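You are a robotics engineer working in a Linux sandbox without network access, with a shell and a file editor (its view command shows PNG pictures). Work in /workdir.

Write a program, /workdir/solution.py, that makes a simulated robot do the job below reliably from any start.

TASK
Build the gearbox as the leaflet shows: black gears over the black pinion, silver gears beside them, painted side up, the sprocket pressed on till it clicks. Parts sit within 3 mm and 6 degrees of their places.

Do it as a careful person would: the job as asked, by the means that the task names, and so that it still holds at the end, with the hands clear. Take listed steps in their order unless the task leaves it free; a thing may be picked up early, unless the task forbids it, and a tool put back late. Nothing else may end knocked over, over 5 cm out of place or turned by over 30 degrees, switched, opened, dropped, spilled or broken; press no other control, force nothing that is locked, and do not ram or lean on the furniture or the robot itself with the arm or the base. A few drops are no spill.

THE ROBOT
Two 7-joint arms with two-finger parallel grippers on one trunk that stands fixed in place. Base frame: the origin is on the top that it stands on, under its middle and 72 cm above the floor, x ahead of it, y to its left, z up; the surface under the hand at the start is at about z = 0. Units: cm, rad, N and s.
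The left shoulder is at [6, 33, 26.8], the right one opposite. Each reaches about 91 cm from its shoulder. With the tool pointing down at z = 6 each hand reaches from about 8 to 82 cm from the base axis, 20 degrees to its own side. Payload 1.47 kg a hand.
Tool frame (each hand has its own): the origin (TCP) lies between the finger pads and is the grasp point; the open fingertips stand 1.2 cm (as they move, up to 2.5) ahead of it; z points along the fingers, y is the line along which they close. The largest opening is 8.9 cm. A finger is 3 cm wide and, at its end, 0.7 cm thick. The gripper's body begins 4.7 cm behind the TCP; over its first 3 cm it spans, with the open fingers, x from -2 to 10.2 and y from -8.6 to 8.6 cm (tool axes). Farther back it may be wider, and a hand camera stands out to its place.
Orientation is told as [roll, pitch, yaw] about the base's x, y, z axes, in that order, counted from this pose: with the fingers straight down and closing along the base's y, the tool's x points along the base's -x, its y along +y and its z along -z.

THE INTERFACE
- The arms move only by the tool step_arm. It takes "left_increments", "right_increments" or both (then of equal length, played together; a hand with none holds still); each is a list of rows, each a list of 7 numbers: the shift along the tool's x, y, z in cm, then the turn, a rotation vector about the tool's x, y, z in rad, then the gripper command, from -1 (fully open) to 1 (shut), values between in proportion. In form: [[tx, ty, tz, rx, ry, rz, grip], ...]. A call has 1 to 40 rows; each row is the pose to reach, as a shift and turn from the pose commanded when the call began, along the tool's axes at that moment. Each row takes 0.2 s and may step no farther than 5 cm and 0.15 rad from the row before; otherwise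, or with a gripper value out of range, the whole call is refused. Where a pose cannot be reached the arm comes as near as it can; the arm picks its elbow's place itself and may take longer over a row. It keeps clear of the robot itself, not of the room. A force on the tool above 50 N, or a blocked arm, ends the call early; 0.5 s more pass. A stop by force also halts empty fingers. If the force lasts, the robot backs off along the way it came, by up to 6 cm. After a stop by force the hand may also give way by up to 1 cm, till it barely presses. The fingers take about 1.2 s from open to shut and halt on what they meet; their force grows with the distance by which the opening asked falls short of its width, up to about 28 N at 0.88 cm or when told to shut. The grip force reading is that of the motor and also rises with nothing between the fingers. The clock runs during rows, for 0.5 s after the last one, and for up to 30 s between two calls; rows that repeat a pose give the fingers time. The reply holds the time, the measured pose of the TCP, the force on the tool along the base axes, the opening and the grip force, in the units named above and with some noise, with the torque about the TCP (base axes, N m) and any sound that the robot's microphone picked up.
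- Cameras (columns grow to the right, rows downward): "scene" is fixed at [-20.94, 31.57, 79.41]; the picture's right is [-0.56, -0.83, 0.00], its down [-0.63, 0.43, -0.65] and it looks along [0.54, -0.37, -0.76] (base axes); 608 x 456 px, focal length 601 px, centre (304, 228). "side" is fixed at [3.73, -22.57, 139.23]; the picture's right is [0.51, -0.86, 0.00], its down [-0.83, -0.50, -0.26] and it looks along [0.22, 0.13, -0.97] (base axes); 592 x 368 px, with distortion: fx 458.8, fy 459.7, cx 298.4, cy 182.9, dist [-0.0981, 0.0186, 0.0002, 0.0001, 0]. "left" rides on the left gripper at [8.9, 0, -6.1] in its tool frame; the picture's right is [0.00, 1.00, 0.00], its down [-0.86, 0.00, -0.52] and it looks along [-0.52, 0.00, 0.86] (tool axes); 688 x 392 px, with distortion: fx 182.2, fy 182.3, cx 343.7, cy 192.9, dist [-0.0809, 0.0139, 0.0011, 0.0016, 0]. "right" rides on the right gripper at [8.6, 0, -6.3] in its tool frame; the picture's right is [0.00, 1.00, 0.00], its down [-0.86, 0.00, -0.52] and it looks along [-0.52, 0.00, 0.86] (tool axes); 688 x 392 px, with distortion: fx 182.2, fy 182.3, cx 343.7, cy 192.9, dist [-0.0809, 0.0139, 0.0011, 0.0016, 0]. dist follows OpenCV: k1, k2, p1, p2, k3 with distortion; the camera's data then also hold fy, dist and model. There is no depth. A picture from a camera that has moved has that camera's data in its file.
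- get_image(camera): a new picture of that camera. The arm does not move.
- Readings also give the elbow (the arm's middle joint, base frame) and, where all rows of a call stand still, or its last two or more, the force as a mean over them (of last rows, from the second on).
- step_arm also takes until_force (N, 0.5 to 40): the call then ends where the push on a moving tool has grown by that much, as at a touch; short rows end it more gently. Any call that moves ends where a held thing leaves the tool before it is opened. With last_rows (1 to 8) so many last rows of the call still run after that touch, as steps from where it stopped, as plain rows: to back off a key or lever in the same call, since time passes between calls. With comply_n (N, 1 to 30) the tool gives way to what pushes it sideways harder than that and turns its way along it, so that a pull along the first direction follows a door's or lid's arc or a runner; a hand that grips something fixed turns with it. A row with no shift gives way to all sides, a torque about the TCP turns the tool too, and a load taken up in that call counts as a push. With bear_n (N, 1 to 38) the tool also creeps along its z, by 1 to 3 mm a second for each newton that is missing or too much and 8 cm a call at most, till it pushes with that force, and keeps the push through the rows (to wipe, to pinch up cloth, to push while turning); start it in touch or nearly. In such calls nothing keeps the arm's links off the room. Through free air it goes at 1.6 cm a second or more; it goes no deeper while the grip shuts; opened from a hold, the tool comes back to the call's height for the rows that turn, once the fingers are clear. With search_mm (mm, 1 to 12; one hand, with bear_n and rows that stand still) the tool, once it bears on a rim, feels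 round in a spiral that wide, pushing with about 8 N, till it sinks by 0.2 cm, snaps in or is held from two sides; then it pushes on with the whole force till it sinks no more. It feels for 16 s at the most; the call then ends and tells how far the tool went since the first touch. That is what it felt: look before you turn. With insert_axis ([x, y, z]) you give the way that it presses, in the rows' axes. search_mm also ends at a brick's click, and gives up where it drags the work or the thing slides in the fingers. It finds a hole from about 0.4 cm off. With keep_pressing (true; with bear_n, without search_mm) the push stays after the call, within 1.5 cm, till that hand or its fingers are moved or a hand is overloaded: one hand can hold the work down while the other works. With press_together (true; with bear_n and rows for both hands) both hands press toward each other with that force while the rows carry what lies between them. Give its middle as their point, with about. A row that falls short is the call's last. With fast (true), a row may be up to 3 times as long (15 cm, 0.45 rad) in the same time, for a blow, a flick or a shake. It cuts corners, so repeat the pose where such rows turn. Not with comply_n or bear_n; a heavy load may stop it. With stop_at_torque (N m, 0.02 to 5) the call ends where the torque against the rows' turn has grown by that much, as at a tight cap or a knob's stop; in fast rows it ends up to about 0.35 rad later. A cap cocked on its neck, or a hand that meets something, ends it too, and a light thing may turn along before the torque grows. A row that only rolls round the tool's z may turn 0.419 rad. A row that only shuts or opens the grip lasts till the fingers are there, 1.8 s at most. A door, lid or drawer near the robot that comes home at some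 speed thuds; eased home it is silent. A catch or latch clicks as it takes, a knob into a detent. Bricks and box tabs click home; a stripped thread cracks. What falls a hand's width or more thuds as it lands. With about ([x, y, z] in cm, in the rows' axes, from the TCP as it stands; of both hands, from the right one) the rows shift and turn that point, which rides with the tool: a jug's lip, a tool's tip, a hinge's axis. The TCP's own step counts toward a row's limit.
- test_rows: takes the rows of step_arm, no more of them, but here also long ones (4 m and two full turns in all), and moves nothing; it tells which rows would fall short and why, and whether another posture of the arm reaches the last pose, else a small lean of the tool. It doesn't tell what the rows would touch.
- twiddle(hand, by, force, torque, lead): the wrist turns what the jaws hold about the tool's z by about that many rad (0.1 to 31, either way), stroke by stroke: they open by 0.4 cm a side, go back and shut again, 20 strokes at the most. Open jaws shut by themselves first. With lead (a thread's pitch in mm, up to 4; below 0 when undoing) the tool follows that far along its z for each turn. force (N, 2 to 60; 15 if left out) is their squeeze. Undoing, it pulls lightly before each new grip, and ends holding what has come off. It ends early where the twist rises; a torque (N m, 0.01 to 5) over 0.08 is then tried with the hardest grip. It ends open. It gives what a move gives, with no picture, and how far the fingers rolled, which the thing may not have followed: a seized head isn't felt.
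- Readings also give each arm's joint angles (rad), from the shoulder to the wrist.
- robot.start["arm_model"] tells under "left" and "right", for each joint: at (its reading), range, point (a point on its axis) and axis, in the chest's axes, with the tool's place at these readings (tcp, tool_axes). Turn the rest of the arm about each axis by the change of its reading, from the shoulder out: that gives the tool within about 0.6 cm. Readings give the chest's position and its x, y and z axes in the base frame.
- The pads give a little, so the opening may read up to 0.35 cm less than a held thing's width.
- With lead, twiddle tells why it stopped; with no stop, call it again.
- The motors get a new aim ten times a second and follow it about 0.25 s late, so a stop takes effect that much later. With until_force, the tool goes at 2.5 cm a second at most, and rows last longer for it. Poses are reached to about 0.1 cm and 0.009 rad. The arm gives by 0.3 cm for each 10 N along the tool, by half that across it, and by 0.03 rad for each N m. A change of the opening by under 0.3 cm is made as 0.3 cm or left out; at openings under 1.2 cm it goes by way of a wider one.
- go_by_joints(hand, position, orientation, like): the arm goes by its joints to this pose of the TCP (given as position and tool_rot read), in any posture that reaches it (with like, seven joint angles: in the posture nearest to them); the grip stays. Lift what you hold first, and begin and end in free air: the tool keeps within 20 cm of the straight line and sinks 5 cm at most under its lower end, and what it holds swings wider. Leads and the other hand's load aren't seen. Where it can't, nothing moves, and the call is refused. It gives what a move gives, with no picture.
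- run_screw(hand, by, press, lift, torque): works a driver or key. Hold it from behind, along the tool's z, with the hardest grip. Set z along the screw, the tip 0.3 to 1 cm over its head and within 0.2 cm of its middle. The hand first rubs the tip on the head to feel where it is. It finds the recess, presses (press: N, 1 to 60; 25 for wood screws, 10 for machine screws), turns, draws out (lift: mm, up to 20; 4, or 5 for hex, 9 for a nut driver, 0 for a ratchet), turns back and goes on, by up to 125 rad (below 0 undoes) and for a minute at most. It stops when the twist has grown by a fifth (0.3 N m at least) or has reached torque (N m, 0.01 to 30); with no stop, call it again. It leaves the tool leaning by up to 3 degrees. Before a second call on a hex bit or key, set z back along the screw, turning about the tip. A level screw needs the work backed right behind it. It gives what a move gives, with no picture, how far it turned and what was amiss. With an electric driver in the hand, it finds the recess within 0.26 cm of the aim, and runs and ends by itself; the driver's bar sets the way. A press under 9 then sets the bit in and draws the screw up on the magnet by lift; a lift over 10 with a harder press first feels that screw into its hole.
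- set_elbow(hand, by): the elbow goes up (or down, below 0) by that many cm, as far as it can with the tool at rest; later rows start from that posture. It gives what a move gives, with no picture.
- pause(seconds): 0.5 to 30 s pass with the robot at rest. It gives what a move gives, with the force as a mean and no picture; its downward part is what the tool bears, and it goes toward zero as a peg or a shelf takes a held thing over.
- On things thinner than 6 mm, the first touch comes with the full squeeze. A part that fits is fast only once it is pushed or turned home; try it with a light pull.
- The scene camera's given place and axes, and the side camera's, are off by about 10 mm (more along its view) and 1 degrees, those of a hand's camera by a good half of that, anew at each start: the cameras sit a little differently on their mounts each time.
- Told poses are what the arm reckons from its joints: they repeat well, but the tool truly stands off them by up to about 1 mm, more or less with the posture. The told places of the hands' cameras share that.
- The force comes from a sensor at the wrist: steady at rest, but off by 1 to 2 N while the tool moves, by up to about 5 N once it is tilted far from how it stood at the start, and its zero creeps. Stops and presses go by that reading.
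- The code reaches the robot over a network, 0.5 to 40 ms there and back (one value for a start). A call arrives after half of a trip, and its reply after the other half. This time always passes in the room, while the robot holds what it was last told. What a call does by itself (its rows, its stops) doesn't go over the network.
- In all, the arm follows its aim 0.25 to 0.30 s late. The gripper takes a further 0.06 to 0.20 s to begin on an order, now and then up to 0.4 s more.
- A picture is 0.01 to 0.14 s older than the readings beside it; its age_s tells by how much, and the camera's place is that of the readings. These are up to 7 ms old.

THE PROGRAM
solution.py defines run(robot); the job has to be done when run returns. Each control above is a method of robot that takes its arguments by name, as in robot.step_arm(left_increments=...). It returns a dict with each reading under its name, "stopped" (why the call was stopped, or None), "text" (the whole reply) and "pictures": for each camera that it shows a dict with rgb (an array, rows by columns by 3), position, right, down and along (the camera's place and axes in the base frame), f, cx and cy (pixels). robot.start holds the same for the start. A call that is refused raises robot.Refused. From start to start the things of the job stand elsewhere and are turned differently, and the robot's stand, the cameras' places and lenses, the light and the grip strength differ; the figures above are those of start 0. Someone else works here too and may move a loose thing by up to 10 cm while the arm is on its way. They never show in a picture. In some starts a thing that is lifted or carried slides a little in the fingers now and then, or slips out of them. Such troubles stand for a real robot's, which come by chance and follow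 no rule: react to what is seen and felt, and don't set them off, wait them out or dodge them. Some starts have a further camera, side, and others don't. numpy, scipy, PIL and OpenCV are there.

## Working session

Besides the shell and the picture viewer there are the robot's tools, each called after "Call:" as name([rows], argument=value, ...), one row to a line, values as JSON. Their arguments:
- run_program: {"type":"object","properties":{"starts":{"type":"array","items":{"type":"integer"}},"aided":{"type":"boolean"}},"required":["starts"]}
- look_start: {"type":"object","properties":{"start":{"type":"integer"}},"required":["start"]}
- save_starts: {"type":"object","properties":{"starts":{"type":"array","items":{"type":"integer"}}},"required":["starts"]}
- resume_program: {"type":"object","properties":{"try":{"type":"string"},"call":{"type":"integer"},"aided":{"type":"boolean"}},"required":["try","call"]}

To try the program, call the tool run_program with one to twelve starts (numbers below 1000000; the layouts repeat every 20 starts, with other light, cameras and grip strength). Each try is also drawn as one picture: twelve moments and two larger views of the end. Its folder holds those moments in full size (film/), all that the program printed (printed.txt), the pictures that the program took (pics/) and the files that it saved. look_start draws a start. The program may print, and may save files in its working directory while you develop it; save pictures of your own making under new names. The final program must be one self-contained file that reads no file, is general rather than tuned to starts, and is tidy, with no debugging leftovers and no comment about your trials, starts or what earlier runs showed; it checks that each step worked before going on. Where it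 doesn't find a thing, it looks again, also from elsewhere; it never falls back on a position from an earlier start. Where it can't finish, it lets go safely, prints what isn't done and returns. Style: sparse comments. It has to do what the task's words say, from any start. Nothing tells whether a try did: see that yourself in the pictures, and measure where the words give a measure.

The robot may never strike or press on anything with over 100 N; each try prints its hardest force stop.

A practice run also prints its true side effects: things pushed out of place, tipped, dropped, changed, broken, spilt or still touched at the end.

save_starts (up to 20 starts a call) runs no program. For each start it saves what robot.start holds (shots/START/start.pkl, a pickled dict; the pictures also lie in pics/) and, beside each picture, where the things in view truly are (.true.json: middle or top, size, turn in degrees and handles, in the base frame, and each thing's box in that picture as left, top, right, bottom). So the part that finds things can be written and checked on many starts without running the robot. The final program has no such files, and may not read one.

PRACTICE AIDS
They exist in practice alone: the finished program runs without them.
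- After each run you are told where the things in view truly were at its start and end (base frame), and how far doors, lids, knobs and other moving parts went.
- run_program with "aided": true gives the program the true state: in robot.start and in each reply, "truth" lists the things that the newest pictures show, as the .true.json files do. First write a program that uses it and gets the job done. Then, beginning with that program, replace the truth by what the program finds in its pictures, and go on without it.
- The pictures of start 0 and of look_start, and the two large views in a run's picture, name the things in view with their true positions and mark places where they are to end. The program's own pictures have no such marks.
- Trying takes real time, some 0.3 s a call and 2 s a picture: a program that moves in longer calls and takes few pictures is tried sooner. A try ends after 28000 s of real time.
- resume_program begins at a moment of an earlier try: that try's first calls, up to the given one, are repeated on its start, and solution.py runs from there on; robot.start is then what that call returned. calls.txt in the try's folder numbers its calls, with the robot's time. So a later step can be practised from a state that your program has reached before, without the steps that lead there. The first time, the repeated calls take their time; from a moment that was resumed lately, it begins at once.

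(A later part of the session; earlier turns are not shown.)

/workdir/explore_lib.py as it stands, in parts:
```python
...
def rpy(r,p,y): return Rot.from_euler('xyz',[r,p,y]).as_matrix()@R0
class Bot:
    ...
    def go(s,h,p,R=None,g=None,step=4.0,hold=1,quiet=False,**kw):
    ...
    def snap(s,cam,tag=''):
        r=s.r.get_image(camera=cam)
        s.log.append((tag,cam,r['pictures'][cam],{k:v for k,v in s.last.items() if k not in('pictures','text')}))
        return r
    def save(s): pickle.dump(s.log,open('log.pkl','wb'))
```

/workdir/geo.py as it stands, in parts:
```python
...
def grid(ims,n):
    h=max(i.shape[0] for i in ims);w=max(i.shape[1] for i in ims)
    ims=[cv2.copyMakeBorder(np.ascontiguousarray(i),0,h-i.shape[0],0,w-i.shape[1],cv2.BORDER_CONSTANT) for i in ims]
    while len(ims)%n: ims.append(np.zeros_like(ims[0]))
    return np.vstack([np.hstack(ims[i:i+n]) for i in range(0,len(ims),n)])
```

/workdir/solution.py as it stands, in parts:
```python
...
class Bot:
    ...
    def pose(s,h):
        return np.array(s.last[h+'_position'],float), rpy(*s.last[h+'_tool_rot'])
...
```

Call:
run_program(starts=[0], aided=true)

```text
start 0: the program ran to its end; ended at 447 s after 273 calls; force stops 0; side effects: none; picture: runs/006_start0/film.png
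truly, at the start (base frame, cm): pinion shaft middle [44.0, 0.0, 6.6], turned -90.0 degrees; plain shaft middle [44.0, -6.0, 7.3], turned -90.0 degrees; red ringed silver gear middle [16.5, 20.1, 0.7], turned -167.0 degrees; yellow ringed silver gear middle [33.5, 10.5, 2.2], turned -90.0 degrees; yellow ringed black gear middle [27.6, 13.0, 2.2], turned 110.0 degrees; blue ringed silver gear middle [36.4, 18.4, 2.2], turned 47.0 degrees; blue ringed black gear middle [33.6, -34.7, 2.2], turned -85.0 degrees; green ringed silver gear middle [36.5, -24.2, 2.2], turned 25.0 degrees; green ringed black gear middle [45.4, 16.5, 2.2], turned -76.0 degrees; bronze spacer middle [50.2, 23.3, 1.9], turned -117.0 degrees; dowel pin middle [24.0, -22.8, 3.0], turned -90.0 degrees; ball bearing middle [49.1, -28.0, 2.0], turned 12.0 degrees; bronze spacer middle [18.6, 11.6, 0.4], turned 45.0 degrees; dowel pin middle [24.0, -27.0, 3.0], turned -90.0 degrees; ball bearing middle [20.3, -25.6, 1.4], turned 82.0 degrees; shift drum middle [44.0, -12.5, 6.8], turned -90.0 degrees
truly, at the end (base frame, cm): pinion shaft middle [28.5, -2.8, 7.2], turned -90.0 degrees; plain shaft middle [28.5, -7.0, 7.9], turned -90.0 degrees; red ringed silver gear middle [28.5, -6.9, 5.2], turned 101.0 degrees; yellow ringed silver gear middle [28.5, -7.0, 6.6], turned -138.0 degrees; yellow ringed black gear middle [28.5, -2.9, 6.6], turned -176.0 degrees; blue ringed silver gear middle [28.5, -7.0, 8.0], turned 47.0 degrees; blue ringed black gear middle [28.5, -2.8, 8.0], turned -84.0 degrees; green ringed silver gear middle [28.5, -7.0, 9.4], turned -65.0 degrees; green ringed black gear middle [28.5, -2.8, 9.4], turned -77.0 degrees; bronze spacer middle [28.5, -2.8, 10.5], turned -117.0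 degrees; dowel pin middle [28.5, 1.2, 11.8], turned -180.0 degrees; ball bearing middle [28.5, -7.0, 12.2], turned 12.0 degrees; bronze spacer middle [28.5, -7.0, 10.5], turned 135.0 degrees; dowel pin middle [28.5, -15.3, 11.6], turned 179.0 degrees; ball bearing middle [20.3, -25.6, 1.4], turned 82.0 degrees; shift drum middle [28.5, -12.0, 7.4], turned -90.0 degrees
ellow ringed silver gear', 'centre': [28.5, -7.0, 6.6], 'size': [4.9, 4.9, 1.4], 'yaw': -138.0, 'tilt': 0, 'foot_top_z': [5.9, 7.3]}, {'name': 'yellow ringed black gear', 'centre': [28.5, -2.9, 6.6], 'size': [3.1, 3.1, 1.4], 'yaw': -176.0, 'tilt': 0, 'foot_top_z': [5.9, 7.3]}, {'name': 'blue ringed silver gear', 'centre': [28.5, -7.0, 8.0], 'size': [4.3, 4.3, 1.4], 'yaw': 47.0, 'tilt': 0, 'foot_top_z': [7.3, 8.7]}, {'name': 'blue ringed black gear', 'centre': [28.5, -2.8, 8.0], 'size': [3.7, 3.7, 1.4], 'yaw': -84.0, 'tilt': 0, 'foot_top_z': [7.3, 8.7]}, {'name': 'green ringed silver gear', 'centre': [28.5, -7.0, 9.4], 'size': [3.5, 3.5, 1.4], 'yaw': -65.0, 'tilt': 0, 'foot_top_z': [8.7, 10.1]}, {'name': 'green ringed black gear', 'centre': [28.5, -2.8, 9.4], 'size': [4.5, 4.5, 1.4], 'yaw': -77.0, 'tilt': 0, 'foot_top_z': [8.7, 10.1]}, {'name': 'bronze spacer', 'centre': [28.5, -2.8, 10.5], 'size': [2.2, 2.2, 0.7], 'yaw': -117.0, 'tilt': 0, 'foot_top_z': [10.1, 10.8]}, {'name': 'dowel pin', 'centre': [28.5, 1.2, 11.8], 'size': [0.8, 0.8, 2.2], 'yaw': -180.0, 'tilt': 3, 'foot_top_z': [10.7, 12.9]}, {'name': 'ball bearing', 'centre': [28.5, -7.0, 12.2], 'size': [3.2, 3.2, 0.9], 'yaw': 12.0, 'tilt': 4, 'foot_top_z': [11.6, 12.8]}, {'name': 'bronze spacer', 'centre': [28.5, -7.0, 10.5], 'size': [2.2, 2.2, 0.7], 'yaw': 135.0, 'tilt': 0, 'foot_top_z': [10.1, 10.8]}, {'name': 'dowel pin', 'centre': [28.5, -15.3,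 11.6], 'size': [0.8, 0.8, 2.2], 'yaw': 179.0, 'tilt': 5, 'foot_top_z': [10.5, 12.7]}, {'name': 'ball bearing', 'centre': [20.3, -25.6, 1.4], 'size': [3.2, 3.2, 0.9], 'yaw': 82.0, 'tilt': 47, 'foot_top_z': [-0.3, 3.1]}, {'name': 'shift drum', 'centre': [28.5, -12.0, 7.4], 'size': [3.2, 3.2, 9.8], 'yaw': -90.0, 'tilt': 0, 'foot_top_z': [2.5, 12.3]}], 'pictures': {}}
time_s: 447.4
left_position: [29.95, 9.96, 23.95]
left_tool_rot: [0.0, 0.0, 1.571]
left_contact_force: [-0.3, 0.3, 0.6]
left_wrist_torque: [-0.07, -0.03, 0.0]
left_opening: 3.04
left_finger_force: 0.0
left_joint angles: [1.009, -0.49, -0.211, 2.459, -0.108, 1.166, -0.707]
left_elbow: [2.0, 41.39, 55.11]
right_position: [34.97, -24.98, 23.98]
right_tool_rot: [0.0, 0.002, -1.573]
right_contact_force: [-0.1, -0.7, 0.2]
right_wrist_torque: [0.1, 0.0, 0.0]
right_opening: 8.88
right_finger_force: 0.1
right_joint angles: [0.272, -0.602, -0.003, 2.545, 0.0, 1.199, -1.3]
right_elbow: [-5.79, -36.29, 53.89]
chest position: [0.01, 0.01, 26.79]
chest axes: [[1.0, 0.0, 0.0], [0.0, 1.0, 0.0], [0.0, 0.0, 1.0]]
```

```bash
cd /workdir; sed -n '/== dowel/,$p' runs/006_start0/printed.txt | grep -v -E "^(left_|right_|chest|time_s|\[\]|grip)" | cut -c1-430 | head -50; python3 -c "
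from geo import *
L=pickle.load(open('runs/006_start0/log.pkl','rb'))
D={t+' '+c:p for t,c,p,r in L}
f=lambda p: cv2.resize(p['rgb'][60:300,204:484,::-1],None,fx=1.5,fy=1.5,interpolation=cv2.INTER_CUBIC)[::-1,::-1]
ks=['spacer hover left','dowel hover right','drum hover right','bridge hover right','bearing hover right','sprocket hover right','end right','finger right']
cv2.imwrite('tmp/a.png',grid([f(D[k]) for k in ks],4))
"
```

```text
== dowel
right -> [ 24.   -22.8    5.67] err [ 0.03  0.   -0.03] [-0.002  0.002 -0.003] None 296.7 [0.4, -0.1, 0.2] 0.8 [1.131, -0.831, -0.916, 3.093, -0.881, 0.862, -2.059]
right -> [28.45  1.2  13.42] err [ 0.03 -0.01  1.  ] [0.    0.    0.002] stopped in row 9 (right hand): the force on the tool changed by as much as was asked; the commanded pose now lies on the row's line, as far along as the tool got 307.0 [0.4, -0.1, 0.5] 0.8 [1.138, -0.084, -0.148, 2.393, -0.017, 0.831, -0.569]
["stopped in row 9 (right hand): the force on the tool changed by as much as was asked; the commanded pose now lies on the row's line, as far along as the tool got"]
[([28.5, 1.2, 11.8], 1, [10.7, 12.9]), ([24.0, -27.0, 3.0], 0, [1.9, 4.1])]
== dowel
right -> [ 24.   -27.     5.67] err [-0.08  0.03 -0.03] [ 0.002 -0.004  0.002] None 318.8 [0.2, -0.8, 0.3] 0.8 [0.927, -1.03, -0.984, 3.147, -0.99, 1.025, -2.211]
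right -> [ 28.45 -15.2   13.42] err [0.06 0.1  0.82] [-0.    -0.005 -0.003] stopped in row 10 (right hand): the force on the tool changed by as much as was asked; the commanded pose now lies on the row's line, as far along as the tool got 329.4 [0.2, 0.4, 0.5] 0.8 [0.841, -0.539, -0.175, 2.791, -0.12, 0.881, -0.799]
["stopped in row 10 (right hand): the force on the tool changed by as much as was asked; the commanded pose now lies on the row's line, as far along as the tool got"]
[([28.5, 1.2, 11.8], 1, [10.7, 12.9]), ([28.5, -15.2, 11.6], 1, [10.5, 12.7])]
== drum
right -> [ 44.   -12.5   10.15] err [-0.1  -0.05 -0.  ] [ 0.     0.002 -0.002] None 338.8 [1.4, -0.2, 1.0] 3.2 [0.785, 0.072, -0.291, 2.361, 0.033, 0.714, -1.1]
right -> [ 28.45 -12.    10.6 ] err [-0.03 -0.05  0.17] [ 0.004  0.003 -0.002] None 348.6 [2.2, 0.1, 2.2] 3.2 [0.867, -0.36, -0.127, 2.779, -0.061, 0.721, -0.775]
[([28.5, -12.0, 7.4], 0, [2.5, 12.3])]
== bridge
right -> [ 42.5  -30.9    4.36] err [-0.1  -0.07 -0.05] [-0.002  0.004 -0.002] None 359.4 [-0.1, -0.3, 0.8] 4.36 [0.721, 0.047, -0.656, 2.627, 0.058, 0.48, -1.553]
right -> [28.45 -7.   13.11] err [-0.02  0.01  0.9 ] [ 0.007 -0.    -0.   ] stopped in row 16 (right hand): the force on the tool changed by as much as was asked; the commanded pose now lies on the row's line, as far along as the tool got 370.1 [2.1, 2.2, 1.0] 4.36 [0.918, -0.304, -0.061, 2.625, -0.021, 0.815, -0.696]
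["stopped in row 16 (right hand): the force on the tool changed by as much as was asked; the commanded pose now lies on the row's line, as far along as the tool got"]
== bearing
right -> [ 49.1  -28.     4.35] err [-0.11 -0.12  0.05] [-0.01   0.002  0.001] None 380.6 [0.3, -0.3, 0.0] 3.12 [0.642, 0.246, -0.511, 2.379, 0.206, 0.562, -1.602]
right -> [28.45 -7.   14.4 ] err [-0.01 -0.01  0.46] [-0.01   0.003  0.001] stopped in row 14 (right hand): the force on the tool changed by as much as was asked; the commanded pose now lies on the row's line, as far along as the tool got 391.2 [0.4, -1.0, 0.8] 3.12 [0.902, -0.309, -0.042, 2.597, -0.023, 0.864, -0.693]
["stopped in row 14 (right hand): the force on the tool changed by as much as was asked; the commanded pose now lies on the row's line, as far along as the tool got"]
[([28.4, -7.0, 12.4], 0, [12.0, 12.9]), ([20.3, -25.6, 1.4], 47, [-0.3, 3.1])]
right -> [28.45 -7.   13.9 ] err [0.1  0.15 1.45] [0. 0. 0.] stopped in row 29 (right hand): the force on the tool changed by as much as was asked; the commanded pose now lies on the row's line, as far along as the tool got 401.6 [0.2, -0.9, 1.3] 1.84 [0.888, -0.311, -0.026, 2.583, -0.016, 0.88, -0.698]
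right joints allow a turn about the tool's z of: [4.538, -3.142]
stopped in row 29 (right hand): the force on the tool changed by as much as was asked; the commanded pose now lies on the row's line, as far along as the tool got
== sprocket
right -> [ 29.1  -42.24   3.83] err [-0.14 -0.08 -0.01] [ 0.    -0.002  0.002] None 411.2 [0.1, -0.6, 0.9] 5.48 [0.745, -1.159, -1.435, 2.908, -1.34, 1.201, -2.646]
right -> [28.45 -7.   14.28] err [-0.03 -0.07  1.34] [ 0.003 -0.004 -0.001] stopped in row 9 (right hand): the force on the tool changed by as much as was asked; the commanded pose now lies on the row's line, as far along as the tool got 421.4 [0.3, -0.2, 0.0] 5.48 [0.805, -0.339, 0.054, 2.602, 0.023, 0.873, -0.728]
["stopped in row 9 (right hand): the force on the tool changed by as much as was asked; the commanded pose now lies on the row's line, as far along as the tool got"]
right -> [28.45 -7.   14.2 ] err [0.24 0.26 2.04] [ 0.007 -0.006 -0.001] stopped in row 30 (right hand): the force on the tool changed by as much as was asked; the commanded pose now lies on the row's line, as far along as the tool got 432.4 [0.9, 0.0, 1.5] 2.36 [0.794, -0.34, 0.063, 2.587, 0.026, 0.881, -0.733]
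right joints allow a turn about the tool's z of: [4.538, -2.443]
stopped in row 30 (right hand): the force on the tool changed by as much as was asked; the commanded pose now lies on the row's line, as far along as the tool got
right -> [ 30. -32.  24.] err [ 0.   -0.02 -0.05] [ 0.004 -0.002  0.002] None 445.0 [0.3, -0.6, 0.2] 8.88 [0.693, -0.988, -0.483, 2.669, -0.403, 1.414, -2.667]
{'stopped': None, 'text': "right hand would fall short: row 2, 3 (row 2: the arm would meet the robot's body; short by 8.2 cm and 0.0 rad; no clear posture reaches the last pose from here)", 'right hand would fall short': "row 2, 3 (row 2: the arm would meet the robot's body; short by 8.2 cm and 0.0 rad; no clear posture reaches the last pose from here)", 'truth': [{'name': 'pinion shaft', 'centre': [28.5, -2.8, 7.2], 'size': 
{'stopped': None, 'text': 'every row is in reach', 'every row is in reach': '', 'truth': [{'name': 'pinion shaft', 'centre': [28.5, -2.8, 7.2], 'size': [2.4, 2.4, 9.4], 'yaw': -90.0, 'tilt': 0, 'foot_top_z': [2.5, 11.9]}, {'name': 'plain shaft', 'centre': [28.5, -7.0, 7.9], 'size': [2.1, 2.1, 10.8], 'yaw': -90.0, 'tilt': 0, 'foot_top_z': [2.5, 13.3]}, {'name': 'red ringed silver gear', 'centre': [28.5, -6.9, 5.2], 'size': [5.6
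```

View /workdir/tmp/a.png

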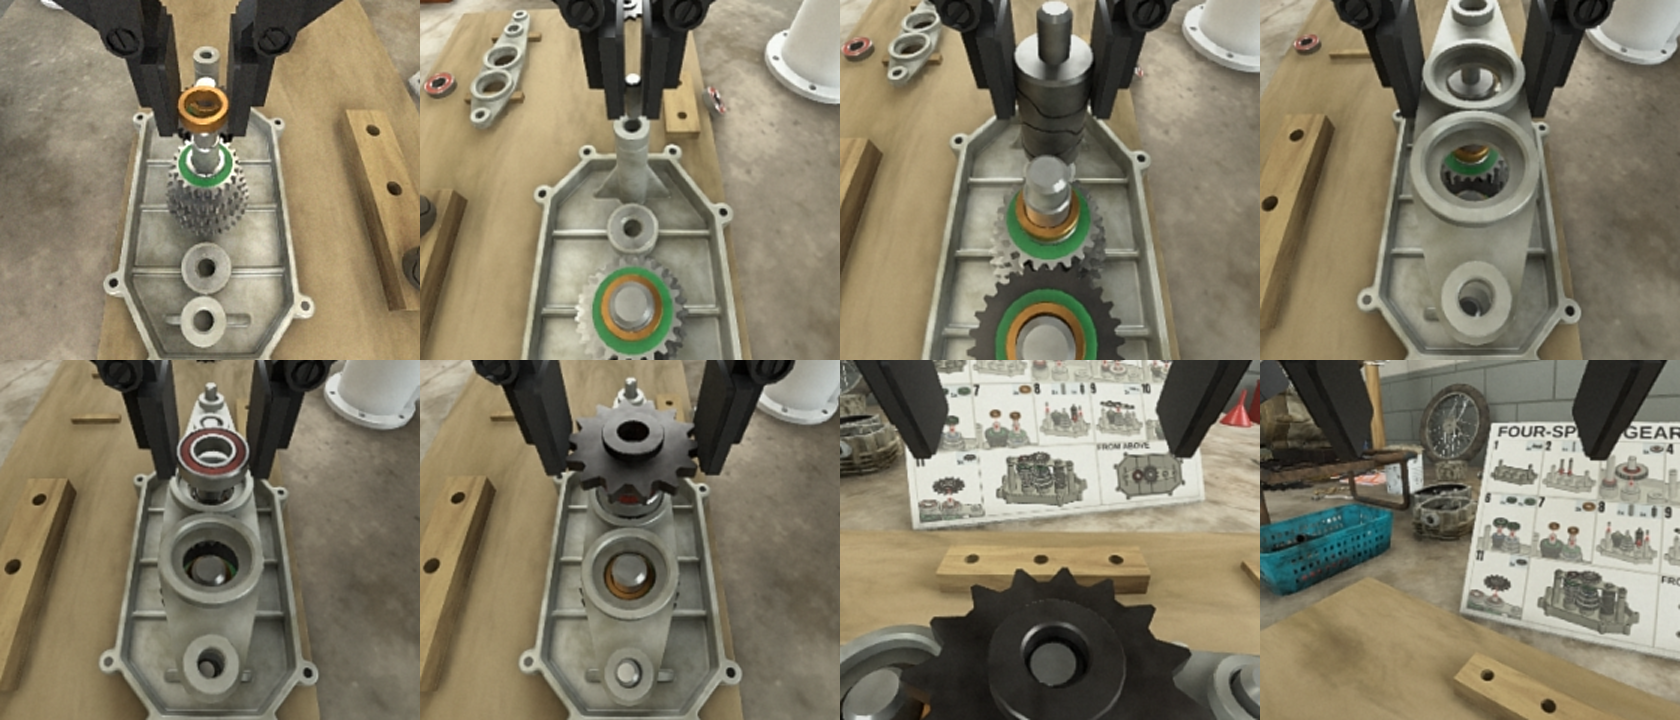

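```bash
cd /workdir; awk '$2>=296 && $2<=312' runs/006_start0/calls.txt; cat explore_lib.py > solution.py; cat >> solution.py <<'EOF'
def tip(w): return 1.2+np.sqrt(5.5**2-(w/2-0.9)**2)-4.204
def G(w): return float(np.clip(1-2*w/8.88,-1,1))
def extra(r): return [l for l in r['text'].split('\n') if not l.startswith(('left','right','chest','time','stopped'))]
def run(robot):
    b=Bot(robot); b.g['right']=1; b.g['left']=G(3.7); h='right'
    def T(name): print('   ',[(t['centre'],t['tilt'],t['foot_top_z']) for t in b.snap(h,name)['truth'] if name in t['name']])
    def creep(xy,z0,z1,dz=0.1,fmax=38):
        for z in np.arange(z0,z1-1e-6,-dz):
            r=b.go(h,[*xy,z],hold=2,quiet=True)
            print('  ',round(z,2),r[h+'_position'],r[h+'_contact_force'],r[h+'_opening'],extra(r),r['stopped'])
            if r[h+'_contact_force'][2]>fmax or r['stopped']: break
    b.go(h,[28.5,1.2,15],rpy(0,0,-np.pi/2))
    creep((28.5,1.2),14.8,12.8)
    T('dowel')
    b.go(h,b.cmd[h][0],g=G(2.5),hold=3);b.go(h,[28.5,1.2,17]);T('dowel')
    b.go(h,[28.5,1.2,17],g=1,hold=3)
    creep((28.5,1.2),15.2,12.8,0.15)
    b.go(h,[28.5,1.2,17]);T('dowel')
    b.save()
EOF
```

```text
176 296.7 s step_arm
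177 296.7 s get_image
178 298.5 s step_arm
179 300.1 s step_arm
180 303.3 s step_arm
181 304.7 s step_arm
182 304.7 s get_image
183 307.0 s step_arm
184 309.0 s step_arm
185 310.2 s step_arm
186 310.2 s get_image
```

Call:
resume_program(try="006_start0", call=181, aided=true)

```text
start 0: the program ran to its end; ended at 358 s after 46 calls; force stops 0; side effects: none; picture: runs/007_start0/film.png
truly, at the start (base frame, cm): pinion shaft middle [44.0, 0.0, 6.6], turned -90.0 degrees; plain shaft middle [44.0, -6.0, 7.3], turned -90.0 degrees; red ringed silver gear middle [16.5, 20.1, 0.7], turned -167.0 degrees; yellow ringed silver gear middle [33.5, 10.5, 2.2], turned -90.0 degrees; yellow ringed black gear middle [27.6, 13.0, 2.2], turned 110.0 degrees; blue ringed silver gear middle [36.4, 18.4, 2.2], turned 47.0 degrees; blue ringed black gear middle [33.6, -34.7, 2.2], turned -85.0 degrees; green ringed silver gear middle [36.5, -24.2, 2.2], turned 25.0 degrees; green ringed black gear middle [45.4, 16.5, 2.2], turned -76.0 degrees; bronze spacer middle [50.2, 23.3, 1.9], turned -117.0 degrees; dowel pin middle [24.0, -22.8, 3.0], turned -90.0 degrees; ball bearing middle [49.1, -28.0, 2.0], turned 12.0 degrees; bronze spacer middle [18.6, 11.6, 0.4], turned 45.0 degrees; dowel pin middle [24.0, -27.0, 3.0], turned -90.0 degrees; ball bearing middle [20.3, -25.6, 1.4], turned 82.0 degrees; shift drum middle [44.0, -12.5, 6.8], turned -90.0 degrees
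truly, at the end (base frame, cm): pinion shaft middle [28.6, -2.7, 7.2], turned -91.0 degrees; plain shaft middle [28.5, -6.9, 7.9], turned -90.0 degrees; red ringed silver gear middle [28.6, -6.9, 5.2], turned 101.0 degrees; yellow ringed silver gear middle [28.5, -6.9, 6.6], turned -138.0 degrees; yellow ringed black gear middle [28.5, -2.8, 6.6], turned -177.0 degrees; blue ringed silver gear middle [28.5, -6.9, 8.0], turned 47.0 degrees; blue ringed black gear middle [28.6, -2.7, 8.0], turned -84.0 degrees; green ringed silver gear middle [28.5, -6.9, 9.4], turned -65.0 degrees; green ringed black gear middle [28.6, -2.8, 9.4], turned -77.0 degrees; bronze spacer middle [28.6, -2.8, 10.5], turned -117.0 degrees; dowel pin middle [28.6, 1.3, 11.3], turned 176.0 degrees; ball bearing middle [49.1, -28.0, 2.0], turned 12.0 degrees; bronze spacer middle [28.5, -7.0, 10.5], turned 134.0 degrees; dowel pin middle [24.0, -27.0, 3.0], turned -90.0 degrees; ball bearing middle [20.3, -25.6, 1.4], turned 82.0 degrees; shift drum middle [44.0, -12.5, 6.8], turned -90.0 degrees
3.4] 0.8 [] None
   13.7 [28.53, 1.27, 14.37] [-3.5, -6.3, 14.9] 0.8 [] None
   13.6 [28.55, 1.31, 14.09] [-1.7, -3.5, 8.8] 0.8 [] None
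   13.5 [28.54, 1.31, 14.09] [-1.7, -3.4, 10.3] 0.8 [] None
   13.4 [28.54, 1.35, 14.06] [-2.1, -4.2, 12.1] 0.8 [] None
   13.3 [28.53, 1.37, 14.02] [-2.5, -4.3, 13.6] 0.8 [] None
   13.2 [28.52, 1.4, 13.99] [-3.3, -5.4, 15.8] 0.8 [] None
   13.1 [28.52, 1.41, 13.97] [-4.8, -5.4, 16.6] 0.8 [] None
   13.0 [28.53, 1.41, 13.93] [-5.4, -6.4, 18.4] 0.8 [] None
   12.9 [28.51, 1.46, 13.82] [-4.0, -4.3, 17.6] 0.8 [] None
   12.8 [28.51, 1.46, 13.78] [-4.0, -4.5, 18.9] 0.8 [] None
    [([28.5, 1.3, 11.4], 9, [10.3, 12.6]), ([24.0, -27.0, 3.0], 0, [1.9, 4.1])]
right -> [28.5  1.2 12.8] err [0.   0.26 0.97] [ 0.007 -0.002  0.002] None 333.1 [0.2, -0.4, 0.3] 2.48 [1.136, -0.07, -0.145, 2.4, -0.01, 0.803, -0.574]
right -> [28.5  1.2 17. ] err [-0.04  0.    0.08] [0.002 0.004 0.002] None 334.3 [0.2, 0.0, -0.1] 2.48 [1.129, -0.129, -0.138, 2.354, -0.019, 0.915, -0.569]
    [([28.5, 1.3, 11.4], 9, [10.3, 12.6]), ([24.0, -27.0, 3.0], 0, [1.9, 4.1])]
right -> [28.5  1.2 17. ] err [-0.04  0.    0.07] [-0.     0.004  0.002] None 336.3 [0.1, -0.1, -0.1] 0.0 [1.129, -0.127, -0.138, 2.354, -0.019, 0.915, -0.569]
   15.2 [28.51, 1.26, 15.22] [0.2, -0.5, 0.2] 0.0 [] None
   15.05 [28.52, 1.28, 15.12] [0.3, -0.2, 0.1] 0.0 [] None
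   14.9 [28.51, 1.27, 14.94] [0.3, -0.1, 0.9] 0.0 [] None
   14.75 [28.52, 1.28, 14.93] [0.0, -0.9, 2.7] 0.0 [] None
   14.6 [28.52, 1.28, 14.91] [-1.4, -2.9, 6.9] 0.0 [] None
   14.45 [28.53, 1.29, 14.9] [-2.0, -4.0, 9.4] 0.0 [] None
   14.3 [28.54, 1.29, 14.89] [-2.7, -5.0, 11.4] 0.0 [] None
   14.15 [28.55, 1.3, 14.89] [-3.6, -6.9, 15.5] 0.0 [] None
   14.0 [28.57, 1.28, 14.88] [-3.4, -6.3, 16.5] 0.0 [] None
   13.85 [28.58, 1.28, 14.88] [-4.4, -8.2, 20.8] 0.0 [] None
   13.7 [28.59, 1.28, 14.87] [-5.0, -9.1, 22.9] 0.0 [] None
   13.55 [28.61, 1.28, 14.86] [-6.2, -11.2, 26.7] 0.0 [] None
   13.4 [28.59, 1.29, 14.84] [-6.0, -13.1, 29.1] 0.0 [] None
   13.25 [28.6, 1.27, 14.83] [-7.4, -13.4, 31.0] 0.0 [] None
   13.1 [28.59, 1.29, 14.8] [-7.5, -16.2, 35.5] 0.0 [] None
   12.95 [28.62, 1.27, 14.77] [-9.2, -16.1, 37.2] 0.0 [] None
   12.8 [28.6, 1.27, 14.74] [-8.4, -17.7, 39.3] 0.0 [] None
right -> [28.5  1.2 17. ] err [-0.03  0.03 -0.01] [0.002 0.004 0.002] None 357.7 [0.0, -0.2, 0.1] 0.0 [1.114, -0.127, -0.124, 2.356, -0.016, 0.913, -0.571]
    [([28.6, 1.3, 11.3], 6, [10.1, 12.4]), ([24.0, -27.0, 3.0], 0, [1.9, 4.1])]
```

```bash
cd /workdir; head -14 runs/007_start0/printed.txt | cut -c1-150; python3 -c "
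from geo import *
L=pickle.load(open('runs/007_start0/log.pkl','rb'))
f=lambda p: cv2.resize(p['rgb'][120:260,284:404,::-1],None,fx=3.5,fy=3.5,interpolation=cv2.INTER_CUBIC)[::-1,::-1]
cv2.imwrite('tmp/a.png',grid([f(l[2]) for l in L],3))
"
```

```text
right -> [28.5  1.2 15. ] err [0.02 0.07 0.03] [0.    0.    0.002] None 305.7 [0.2, -0.2, 0.2] 0.8 [1.141, -0.093, -0.15, 2.382, -0.019, 0.85, -0.567]
   14.8 [28.52, 1.28, 14.82] [0.2, -0.3, 0.1] 0.8 [] None
   14.7 [28.53, 1.25, 14.71] [0.3, -0.3, 0.0] 0.8 [] None
   14.6 [28.53, 1.26, 14.6] [0.4, -0.4, 0.2] 0.8 [] None
   14.5 [28.49, 1.26, 14.51] [0.3, -0.3, 0.2] 0.8 [] None
   14.4 [28.52, 1.25, 14.44] [0.3, -0.8, 1.6] 0.8 [] None
   14.3 [28.52, 1.25, 14.44] [-0.3, -1.3, 3.0] 0.8 [] None
   14.2 [28.52, 1.24, 14.43] [-0.8, -2.2, 4.9] 0.8 [] None
   14.1 [28.52, 1.24, 14.42] [-1.3, -3.3, 6.9] 0.8 [] None
   14.0 [28.52, 1.23, 14.41] [-2.0, -4.4, 9.1] 0.8 [] None
   13.9 [28.52, 1.22, 14.4] [-2.7, -5.3, 11.2] 0.8 [] None
   13.8 [28.52, 1.22, 14.39] [-3.2, -6.2, 13.4] 0.8 [] None
   13.7 [28.53, 1.27, 14.37] [-3.5, -6.3, 14.9] 0.8 [] None
   13.6 [28.55, 1.31, 14.09] [-1.7, -3.5, 8.8] 0.8 [] None
```

View /workdir/tmp/a.png

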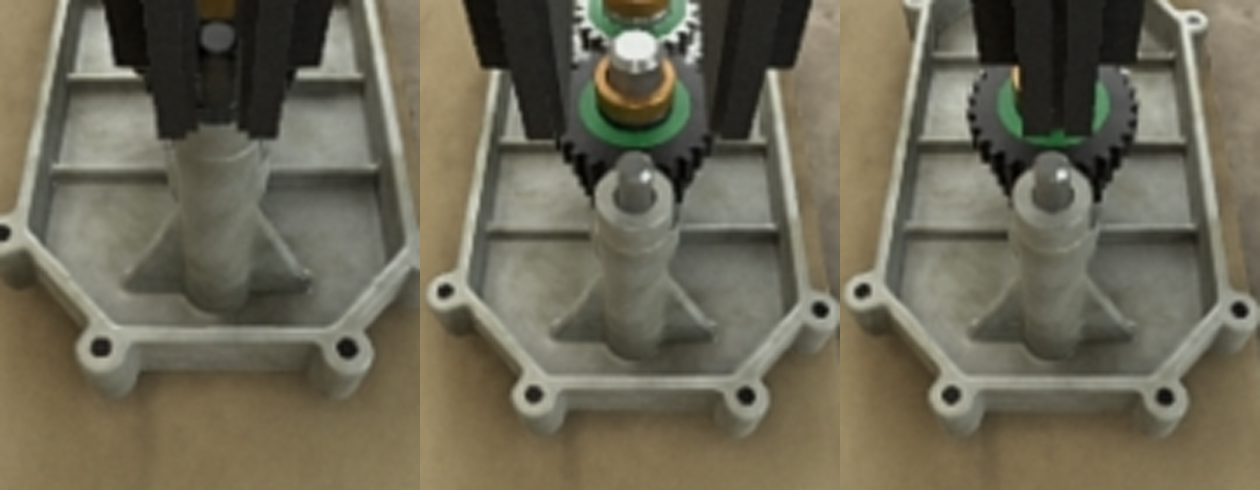

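```bash
cd /workdir; python3 - <<'EOF'
s=open('solution.py').read()
s=s[:s.index("    b.go(h,[28.5,1.2,15]")]+'''    R=rpy(0,0,-np.pi/2)
    for dx in (-0.2,-0.1,0,0.1,0.2):
        out=[]
        for dy in (-0.25,-0.17,-0.1,-0.03,0.05,0.15):
            b.go(h,[28.5+dx,1.2+dy,15.0],R,quiet=True,hold=0)
            r=b.go(h,[28.5+dx,1.2+dy,13.3],R,step=0.07,until_force=2.5,quiet=True)
            p=r[h+'_position'];out.append(f'{p[0]-28.5:+.2f},{p[1]-1.2:+.2f}:{p[2]-3.74:.2f}')
            b.go(h,[28.5+dx,1.2+dy,15.0],R,quiet=True,hold=0)
        print('  '.join(out))
    T('dowel')
'''
open('solution.py','w').write(s)
EOF
```

```text
(no output)
```

Call:
resume_program(try="006_start0", call=181, aided=true)

```text
start 0: the program ran to its end; ended at 434 s after 91 calls; force stops 0; side effects: gb dowel1 is still touched; picture: runs/008_start0/film.png
truly, at the start (base frame, cm): pinion shaft middle [44.0, 0.0, 6.6], turned -90.0 degrees; plain shaft middle [44.0, -6.0, 7.3], turned -90.0 degrees; red ringed silver gear middle [16.5, 20.1, 0.7], turned -167.0 degrees; yellow ringed silver gear middle [33.5, 10.5, 2.2], turned -90.0 degrees; yellow ringed black gear middle [27.6, 13.0, 2.2], turned 110.0 degrees; blue ringed silver gear middle [36.4, 18.4, 2.2], turned 47.0 degrees; blue ringed black gear middle [33.6, -34.7, 2.2], turned -85.0 degrees; green ringed silver gear middle [36.5, -24.2, 2.2], turned 25.0 degrees; green ringed black gear middle [45.4, 16.5, 2.2], turned -76.0 degrees; bronze spacer middle [50.2, 23.3, 1.9], turned -117.0 degrees; dowel pin middle [24.0, -22.8, 3.0], turned -90.0 degrees; ball bearing middle [49.1, -28.0, 2.0], turned 12.0 degrees; bronze spacer middle [18.6, 11.6, 0.4], turned 45.0 degrees; dowel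 pin middle [24.0, -27.0, 3.0], turned -90.0 degrees; ball bearing middle [20.3, -25.6, 1.4], turned 82.0 degrees; shift drum middle [44.0, -12.5, 6.8], turned -90.0 degrees
truly, at the end (base frame, cm): pinion shaft middle [28.5, -2.8, 7.2], turned -90.0 degrees; plain shaft middle [28.5, -7.0, 7.9], turned -90.0 degrees; red ringed silver gear middle [28.5, -6.9, 5.2], turned 101.0 degrees; yellow ringed silver gear middle [28.5, -7.0, 6.6], turned -138.0 degrees; yellow ringed black gear middle [28.5, -2.9, 6.6], turned -176.0 degrees; blue ringed silver gear middle [28.5, -7.0, 8.0], turned 47.0 degrees; blue ringed black gear middle [28.5, -2.8, 8.0], turned -84.0 degrees; green ringed silver gear middle [28.5, -7.0, 9.4], turned -65.0 degrees; green ringed black gear middle [28.5, -2.8, 9.4], turned -77.0 degrees; bronze spacer middle [28.5, -2.9, 10.5], turned -117.0 degrees; dowel pin middle [28.7, 1.4, 12.4], turned 180.0 degrees; ball bearing middle [49.1, -28.0, 2.0], turned 12.0 degrees; bronze spacer middle [28.5, -7.0, 10.5], turned 135.0 degrees; dowel pin middle [24.0, -27.0, 3.0], turned -90.0 degrees; ball bearing middle [20.3, -25.6, 1.4], turned 82.0 degrees; shift drum middle [44.0, -12.5, 6.8], turned -90.0 degrees
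-0.11,-0.16:10.79  -0.27,-0.24:10.85  -0.20,-0.02:10.79  -0.18,-0.04:10.78  -0.11,+0.01:10.74  -0.33,+0.20:10.84
-0.13,-0.26:10.86  -0.04,-0.14:10.66  -0.03,-0.08:10.67  -0.11,-0.06:10.71  -0.15,+0.02:10.79  -0.10,+0.08:10.77
-0.01,-0.10:10.66  +0.01,-0.21:10.74  -0.04,-0.07:10.64  -0.01,-0.09:10.66  +0.07,+0.01:10.71  -0.06,+0.23:10.83
+0.09,-0.34:10.87  +0.09,-0.10:10.70  +0.12,-0.15:10.74  +0.07,-0.02:10.69  +0.11,+0.07:10.80  +0.09,+0.06:10.75
+0.23,-0.14:10.83  +0.21,-0.18:10.85  +0.17,-0.07:10.73  +0.27,-0.13:10.85  +0.16,+0.13:10.81  +0.19,+0.08:10.82
    [([28.7, 1.4, 12.4], 1, [11.3, 13.5]), ([24.0, -27.0, 3.0], 0, [1.9, 4.1])]
```

```bash
cd /workdir; python3 - <<'EOF'
s=open('solution.py').read()
s=s[:s.index("    R=rpy(0,0,-np.pi/2)")]+'''    R=rpy(0,0,-np.pi/2)
    def rep(tag,r,t0):
        p=r[h+'_position'];print(tag,f'{p[0]-28.5:+.2f},{p[1]-1.14:+.2f}:{p[2]-3.74:.2f}',r[h+'_contact_force'],r[h+'_tool_rot'],round(r['time_s']-t0,1),(r['stopped'] or '')[:60],[e[:170] for e in extra(r)])
    for mode in ('own','comply','bear','search'):
      for dx,dy in ((0.12,0),(0,-0.12),(-0.1,0.1)):
        b.go(h,[28.5+dx,1.14+dy,15.5],R,quiet=True)
        r=b.go(h,[28.5+dx,1.14+dy,14.65],R,quiet=True);t0=r['time_s']
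        if mode=='comply': r=b.go(h,[28.5+dx,1.14+dy,13.5],R,step=0.05,comply_n=1,quiet=True)
        if mode=='bear': r=robot.step_arm(right_increments=[[0,0,0,0,0,0,1]]*20,bear_n=8,comply_n=1)
        if mode=='search': r=robot.step_arm(right_increments=[[0,0,0,0,0,0,1]]*3,bear_n=10,search_mm=3)
        if mode=='own':
            p=b.cmd[h][0].copy()
            for i in range(16):
                F=np.array(r[h+'_contact_force'])
                p[:2]+=0.02*F[:2]; p[2]-=0.12 if F[2]<8 else 0
                r=b.go(h,p,R,hold=2,quiet=True);print('     ',p.round(2),r[h+'_position'],r[h+'_contact_force'])
                if r[h+'_position'][2]<13.6: break
        rep(mode,r,t0)
        b.last=r;b.cmd[h]=b.pose(h)
        p=b.cmd[h][0]
        r=b.go(h,p+[0,0,1.5],step=0.15,quiet=True)
        b.go(h,[28.5,1.14,15.5],R,quiet=True);T('dowel')
'''
open('solution.py','w').write(s)
EOF
```

```text
(no output)
```

Call:
resume_program(try="006_start0", call=181, aided=true)

```text
start 0: the program ran to its end; ended at 506 s after 117 calls; force stops 0; side effects: gb dowel1 is still touched; picture: runs/009_start0/film.png
truly, at the start (base frame, cm): pinion shaft middle [44.0, 0.0, 6.6], turned -90.0 degrees; plain shaft middle [44.0, -6.0, 7.3], turned -90.0 degrees; red ringed silver gear middle [16.5, 20.1, 0.7], turned -167.0 degrees; yellow ringed silver gear middle [33.5, 10.5, 2.2], turned -90.0 degrees; yellow ringed black gear middle [27.6, 13.0, 2.2], turned 110.0 degrees; blue ringed silver gear middle [36.4, 18.4, 2.2], turned 47.0 degrees; blue ringed black gear middle [33.6, -34.7, 2.2], turned -85.0 degrees; green ringed silver gear middle [36.5, -24.2, 2.2], turned 25.0 degrees; green ringed black gear middle [45.4, 16.5, 2.2], turned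 -76.0 degrees; bronze spacer middle [50.2, 23.3, 1.9], turned -117.0 degrees; dowel pin middle [24.0, -22.8, 3.0], turned -90.0 degrees; ball bearing middle [49.1, -28.0, 2.0], turned 12.0 degrees; bronze spacer middle [18.6, 11.6, 0.4], turned 45.0 degrees; dowel pin middle [24.0, -27.0, 3.0], turned -90.0 degrees; ball bearing middle [20.3, -25.6, 1.4], turned 82.0 degrees; shift drum middle [44.0, -12.5, 6.8], turned -90.0 degrees
truly, at the end (base frame, cm): pinion shaft middle [28.1, -2.8, 7.2], turned -89.0 degrees; plain shaft middle [28.2, -7.0, 7.9], turned -88.0 degrees; red ringed silver gear middle [28.2, -7.0, 5.2], turned 102.0 degrees; yellow ringed silver gear middle [28.2, -7.0, 6.6], turned -136.0 degrees; yellow ringed black gear middle [28.1, -2.9, 6.6], turned -175.0 degrees; blue ringed silver gear middle [28.2, -7.0, 8.0], turned 49.0 degrees; blue ringed black gear middle [28.1, -2.8, 8.0], turned -83.0 degrees; green ringed silver gear middle [28.2, -7.0, 9.4], turned -64.0 degrees; green ringed black gear middle [28.1, -2.9, 9.4], turned -75.0 degrees; bronze spacer middle [28.1, -2.9, 10.5], turned -116.0 degrees; dowel pin middle [28.6, 1.2, 13.2], turned 171.0 degrees; ball bearing middle [49.1, -28.0, 2.0], turned 12.0 degrees; bronze spacer middle [28.2, -7.0, 10.5], turned 136.0 degrees; dowel pin middle [24.0, -27.0, 3.0], turned -90.0 degrees; ball bearing middle [20.2, -25.6, 1.4], turned 82.0 degrees; shift drum middle [44.0, -12.5, 6.8], turned -90.0 degrees
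, 9.1]
      [28.38  0.95 14.53] [28.45, 0.97, 14.46] [1.2, -0.2, 8.0]
      [28.4   0.95 14.53] [28.47, 0.95, 14.45] [0.1, -1.3, 9.1]
      [28.4   0.92 14.53] [28.43, 0.75, 14.14] [1.0, -2.4, 4.7]
      [28.42  0.87 14.41] [28.43, 0.74, 14.14] [0.0, -1.2, 6.4]
      [28.42  0.85 14.29] [28.44, 0.74, 14.11] [-0.4, -1.5, 7.7]
      [28.41  0.82 14.17] [28.45, 0.74, 14.11] [-1.5, -2.9, 10.6]
      [28.38  0.76 14.17] [28.44, 0.74, 14.11] [-0.2, -1.0, 9.5]
      [28.38  0.74 14.17] [28.44, 0.74, 14.11] [-0.3, -1.2, 9.6]
      [28.37  0.72 14.17] [28.44, 0.74, 14.11] [-0.3, -1.1, 9.3]
own -0.06,-0.40:10.37 [-0.3, -1.1, 9.3] [0.0, -0.001, -1.571] 19.0  []
    [([28.4, 1.2, 12.4], 19, [11.3, 13.6]), ([24.0, -27.0, 3.0], 0, [1.9, 4.1])]
comply -0.04,-0.17:10.74 [-2.0, -4.1, 12.1] [0.007, -0.005, -1.574] 5.6  []
    [([28.5, 1.2, 12.4], 20, [11.2, 13.6]), ([24.0, -27.0, 3.0], 0, [1.9, 4.1])]
comply -0.06,-0.22:10.68 [-0.7, -2.1, 8.2] [0.002, 0.005, -1.572] 5.6  []
    [([28.4, 1.4, 12.6], 21, [11.5, 13.8]), ([24.0, -27.0, 3.0], 0, [1.9, 4.1])]
comply -0.08,+0.08:10.74 [-0.3, -1.7, 6.1] [-0.004, -0.002, -1.573] 5.6  []
    [([28.4, 1.3, 12.7], 21, [11.5, 13.9]), ([24.0, -27.0, 3.0], 0, [1.9, 4.1])]
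bear -0.01,-0.19:10.67 [0.6, -0.3, 7.2] [0.002, 0.005, -1.574] 4.6  []
    [([28.4, 1.3, 12.6], 21, [11.4, 13.8]), ([24.0, -27.0, 3.0], 0, [1.9, 4.1])]
bear -0.10,-0.51:10.28 [-0.3, 0.0, 6.9] [0.003, 0.009, -1.566] 4.6  []
    [([28.4, 1.2, 12.6], 23, [11.5, 13.8]), ([24.0, -27.0, 3.0], 0, [1.9, 4.1])]
bear -0.11,-0.25:10.63 [0.5, -0.9, 6.8] [0.005, 0.014, -1.576] 4.6  []
    [([28.4, 1.3, 12.6], 23, [11.4, 13.8]), ([24.0, -27.0, 3.0], 0, [1.9, 4.1])]
search -0.20,-0.10:10.00 [0.7, 0.4, 0.8] [0.012, 0.005, -1.576] 13.7 stopped in row 3 (right hand): it sank and bears again, or i ['the right tool went since the first touch: [-0.19, 0.09, -0.62]']
    [([28.5, 1.2, 13.1], 7, [12.0, 14.3]), ([24.0, -27.0, 3.0], 0, [1.9, 4.1])]
search -0.44,-0.11:9.97 [-2.7, 0.7, 0.8] [0.005, 0.009, -1.573] 14.3 stopped in row 3 (right hand): it sank and bears again, or i ['the right tool went since the first touch: [-0.41, 0.0, -0.55]']
    [([28.7, 1.1, 13.2], 8, [12.0, 14.3]), ([24.0, -27.0, 3.0], 0, [1.9, 4.1])]
search -0.49,+0.00:9.93 [0.5, 0.2, 0.8] [0.011, -0.016, -1.588] 15.6 stopped in row 3 (right hand): it sank and bears again, or i ['the right tool went since the first touch: [-0.56, -0.11, -0.69]']
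    [([28.6, 1.2, 13.2], 8, [12.1, 14.4]), ([24.0, -27.0, 3.0], 0, [1.9, 4.1])]
```

```bash
cd /workdir; cat runs/009_start0/printed.txt | cut -c1-330 | sed 's/, (\[24.0.*//'
```

```text
      [28.63  1.14 14.53] [28.61, 1.22, 14.58] [0.2, -0.2, 0.2]
      [28.63  1.13 14.41] [28.61, 1.2, 14.51] [0.2, 0.0, 0.2]
      [28.64  1.13 14.29] [28.59, 1.21, 14.48] [-0.7, -0.5, 2.3]
      [28.62  1.12 14.17] [28.59, 1.2, 14.47] [-2.7, -0.7, 5.2]
      [28.57  1.11 14.05] [28.58, 1.21, 14.46] [-2.0, -2.5, 7.3]
      [28.53  1.06 13.93] [28.56, 1.21, 14.39] [-1.9, -2.7, 10.6]
      [28.49  1.   13.93] [28.56, 1.21, 14.39] [-2.0, -2.9, 10.6]
      [28.45  0.95 13.93] [28.55, 1.2, 14.39] [-0.1, 0.4, 7.5]
      [28.45  0.95 13.81] [28.55, 1.19, 14.38] [-0.5, -0.6, 9.5]
      [28.44  0.94 13.81] [28.55, 1.19, 14.38] [-0.2, -0.5, 9.6]
      [28.43  0.93 13.81] [28.54, 1.19, 14.38] [-0.5, -0.6, 9.5]
      [28.42  0.92 13.81] [28.54, 1.19, 14.37] [-0.5, -0.5, 9.3]
      [28.41  0.91 13.81] [28.54, 1.19, 14.37] [-0.4, -0.2, 9.6]
      [28.41  0.91 13.81] [28.54, 1.18, 14.37] [-0.5, -0.6, 9.5]
      [28.4   0.89 13.81] [28.54, 1.18, 14.37] [-0.4, -0.6, 9.3]
      [28.39  0.88 13.81] [28.51, 1.1, 14.17] [0.1, 0.6, 6.8]
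own +0.01,-0.04:10.43 [0.1, 0.6, 6.8] [0.004, 0.005, -1.57] 19.0  []
    [([28.4, 1.1, 12.6], 9, [11.4, 13.7])
      [28.54  1.02 14.53] [28.49, 0.93, 14.31] [0.9, -1.0, 3.1]
      [28.56  1.   14.41] [28.49, 0.94, 14.3] [0.2, -1.6, 5.1]
      [28.56  0.97 14.29] [28.49, 0.93, 14.26] [1.3, -0.3, 5.5]
      [28.59  0.97 14.17] [28.47, 0.92, 14.17] [-0.2, 1.1, 6.4]
      [28.58  0.99 14.05] [28.48, 0.92, 14.17] [-1.0, -0.1, 8.5]
      [28.56  0.99 14.05] [28.48, 0.93, 14.17] [0.5, -1.1, 8.7]
      [28.57  0.96 14.05] [28.48, 0.93, 14.17] [0.3, -0.9, 8.5]
      [28.58  0.95 14.05] [28.48, 0.92, 14.17] [-0.9, -0.1, 8.6]
      [28.56  0.94 14.05] [28.48, 0.92, 14.17] [-1.0, -0.1, 8.4]
      [28.54  0.94 14.05] [28.48, 0.93, 14.17] [0.5, -1.1, 8.7]
      [28.55  0.92 14.05] [28.48, 0.93, 14.17] [0.5, -1.2, 8.5]
      [28.56  0.9  14.05] [28.49, 0.93, 14.16] [-1.0, -0.2, 8.5]
      [28.54  0.89 14.05] [28.49, 0.92, 14.16] [-1.0, 0.0, 8.6]
      [28.52  0.89 14.05] [28.48, 0.92, 14.16] [1.4, 0.8, 7.3]
      [28.55  0.91 13.93] [28.48, 0.93, 14.16] [-0.3, -2.0, 10.7]
      [28.54  0.87 13.93] [28.49, 0.92, 14.16] [-0.3, 0.9, 9.7]
own -0.01,-0.22:10.42 [-0.3, 0.9, 9.7] [-0.001, 0.0, -1.569] 19.0  []
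    [([28.4, 1.2, 12.3], 16, [11.2, 13.5])
      [28.38  1.16 14.65] [28.42, 1.08, 14.52] [-0.9, -2.5, 8.2]
      [28.36  1.11 14.65] [28.42, 1.06, 14.51] [0.4, -0.6, 7.1]
      [28.37  1.1  14.53] [28.43, 1.05, 14.51] [0.1, -1.4, 9.0]
      [28.37  1.07 14.53] [28.44, 1.04, 14.5] [0.2, -1.4, 8.9]
      [28.38  1.04 14.53] [28.44, 1.04, 14.5] [0.3, -1.6, 8.9]
      [28.38  1.01 14.53] [28.44, 1.03, 14.5] [-0.1, -1.3, 9.1]
      [28.38  0.98 14.53] [28.45, 1.02, 14.51] [-0.3, -1.5, 9.1]
      [28.38  0.95 14.53] [28.45, 0.97, 14.46] [1.2, -0.2, 8.0]
      [28.4   0.95 14.53] [28.47, 0.95, 14.45] [0.1, -1.3, 9.1]
      [28.4   0.92 14.53] [28.43, 0.75, 14.14] [1.0, -2.4, 4.7]
      [28.42  0.87 14.41] [28.43, 0.74, 14.14] [0.0, -1.2, 6.4]
      [28.42  0.85 14.29] [28.44, 0.74, 14.11] [-0.4, -1.5, 7.7]
      [28.41  0.82 14.17] [28.45, 0.74, 14.11] [-1.5, -2.9, 10.6]
      [28.38  0.76 14.17] [28.44, 0.74, 14.11] [-0.2, -1.0, 9.5]
      [28.38  0.74 14.17] [28.44, 0.74, 14.11] [-0.3, -1.2, 9.6]
      [28.37  0.72 14.17] [28.44, 0.74, 14.11] [-0.3, -1.1, 9.3]
own -0.06,-0.40:10.37 [-0.3, -1.1, 9.3] [0.0, -0.001, -1.571] 19.0  []
    [([28.4, 1.2, 12.4], 19, [11.3, 13.6])
comply -0.04,-0.17:10.74 [-2.0, -4.1, 12.1] [0.007, -0.005, -1.574] 5.6  []
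    [([28.5, 1.2, 12.4], 20, [11.2, 13.6])
comply -0.06,-0.22:10.68 [-0.7, -2.1, 8.2] [0.002, 0.005, -1.572] 5.6  []
    [([28.4, 1.4, 12.6], 21, [11.5, 13.8])
comply -0.08,+0.08:10.74 [-0.3, -1.7, 6.1] [-0.004, -0.002, -1.573] 5.6  []
    [([28.4, 1.3, 12.7], 21, [11.5, 13.9])
bear -0.01,-0.19:10.67 [0.6, -0.3, 7.2] [0.002, 0.005, -1.574] 4.6  []
    [([28.4, 1.3, 12.6], 21, [11.4, 13.8])
bear -0.10,-0.51:10.28 [-0.3, 0.0, 6.9] [0.003, 0.009, -1.566] 4.6  []
    [([28.4, 1.2, 12.6], 23, [11.5, 13.8])
bear -0.11,-0.25:10.63 [0.5, -0.9, 6.8] [0.005, 0.014, -1.576] 4.6  []
    [([28.4, 1.3, 12.6], 23, [11.4, 13.8])
search -0.20,-0.10:10.00 [0.7, 0.4, 0.8] [0.012, 0.005, -1.576] 13.7 stopped in row 3 (right hand): it sank and bears again, or i ['the right tool went since the first touch: [-0.19, 0.09, -0.62]']
    [([28.5, 1.2, 13.1], 7, [12.0, 14.3])
search -0.44,-0.11:9.97 [-2.7, 0.7, 0.8] [0.005, 0.009, -1.573] 14.3 stopped in row 3 (right hand): it sank and bears again, or i ['the right tool went since the first touch: [-0.41, 0.0, -0.55]']
    [([28.7, 1.1, 13.2], 8, [12.0, 14.3])
search -0.49,+0.00:9.93 [0.5, 0.2, 0.8] [0.011, -0.016, -1.588] 15.6 stopped in row 3 (right hand): it sank and bears again, or i ['the right tool went since the first touch: [-0.56, -0.11, -0.69]']
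    [([28.6, 1.2, 13.2], 8, [12.1, 14.4])
```

```bash
cd /workdir; python3 - <<'EOF'
s=open('solution.py').read()
s=s[:s.index("    for mode in")]+'''    def dither(p,dz,rad,n=36,per=5):
        p0,Rc=b.cmd[h];rows=[]
        for i in range(1,n+1):
            a=2*np.pi*i/per;k=rad*min(1,i/3,(n-i)/3)
            q=p+np.array([k*np.cos(a),k*np.sin(a),-dz*i/n])
            rows.append(list(Rc.T@(q-p0))+[0,0,0,1])
        rows+=[rows[-1]]*2
        b.last=robot.step_arm(right_increments=rows);b.cmd[h]=(q,Rc)
        return b.last
    for dx,dy,rad in ((0,0,0.07),(0.06,0,0.07),(0,-0.06,0.1),(-0.08,0.08,0.14),(0.12,0,0.14),(0,0.12,0.14),(0,0,0),(0.03,0,0),(0,0.03,0)):
        p=np.array([28.5+dx,1.14+dy,14.55])
        b.go(h,p+[0,0,1],R,quiet=True)
        r=b.go(h,p,R,quiet=True);t0=r['time_s']
        for k in range(4):
            r=dither(b.cmd[h][0],0.3,rad);rep(f'{dx},{dy},{rad}',r,t0)
            if r[h+'_contact_force'][2]>4 or r[h+'_position'][2]<13.8: break
        p=b.cmd[h][0]
        r=b.go(h,p+[0,0,1.5],step=0.15,quiet=True)
        b.go(h,[28.5,1.14,15.5],R,quiet=True);T('dowel')
'''
open('solution.py','w').write(s)
EOF
```

```text
(no output)
```

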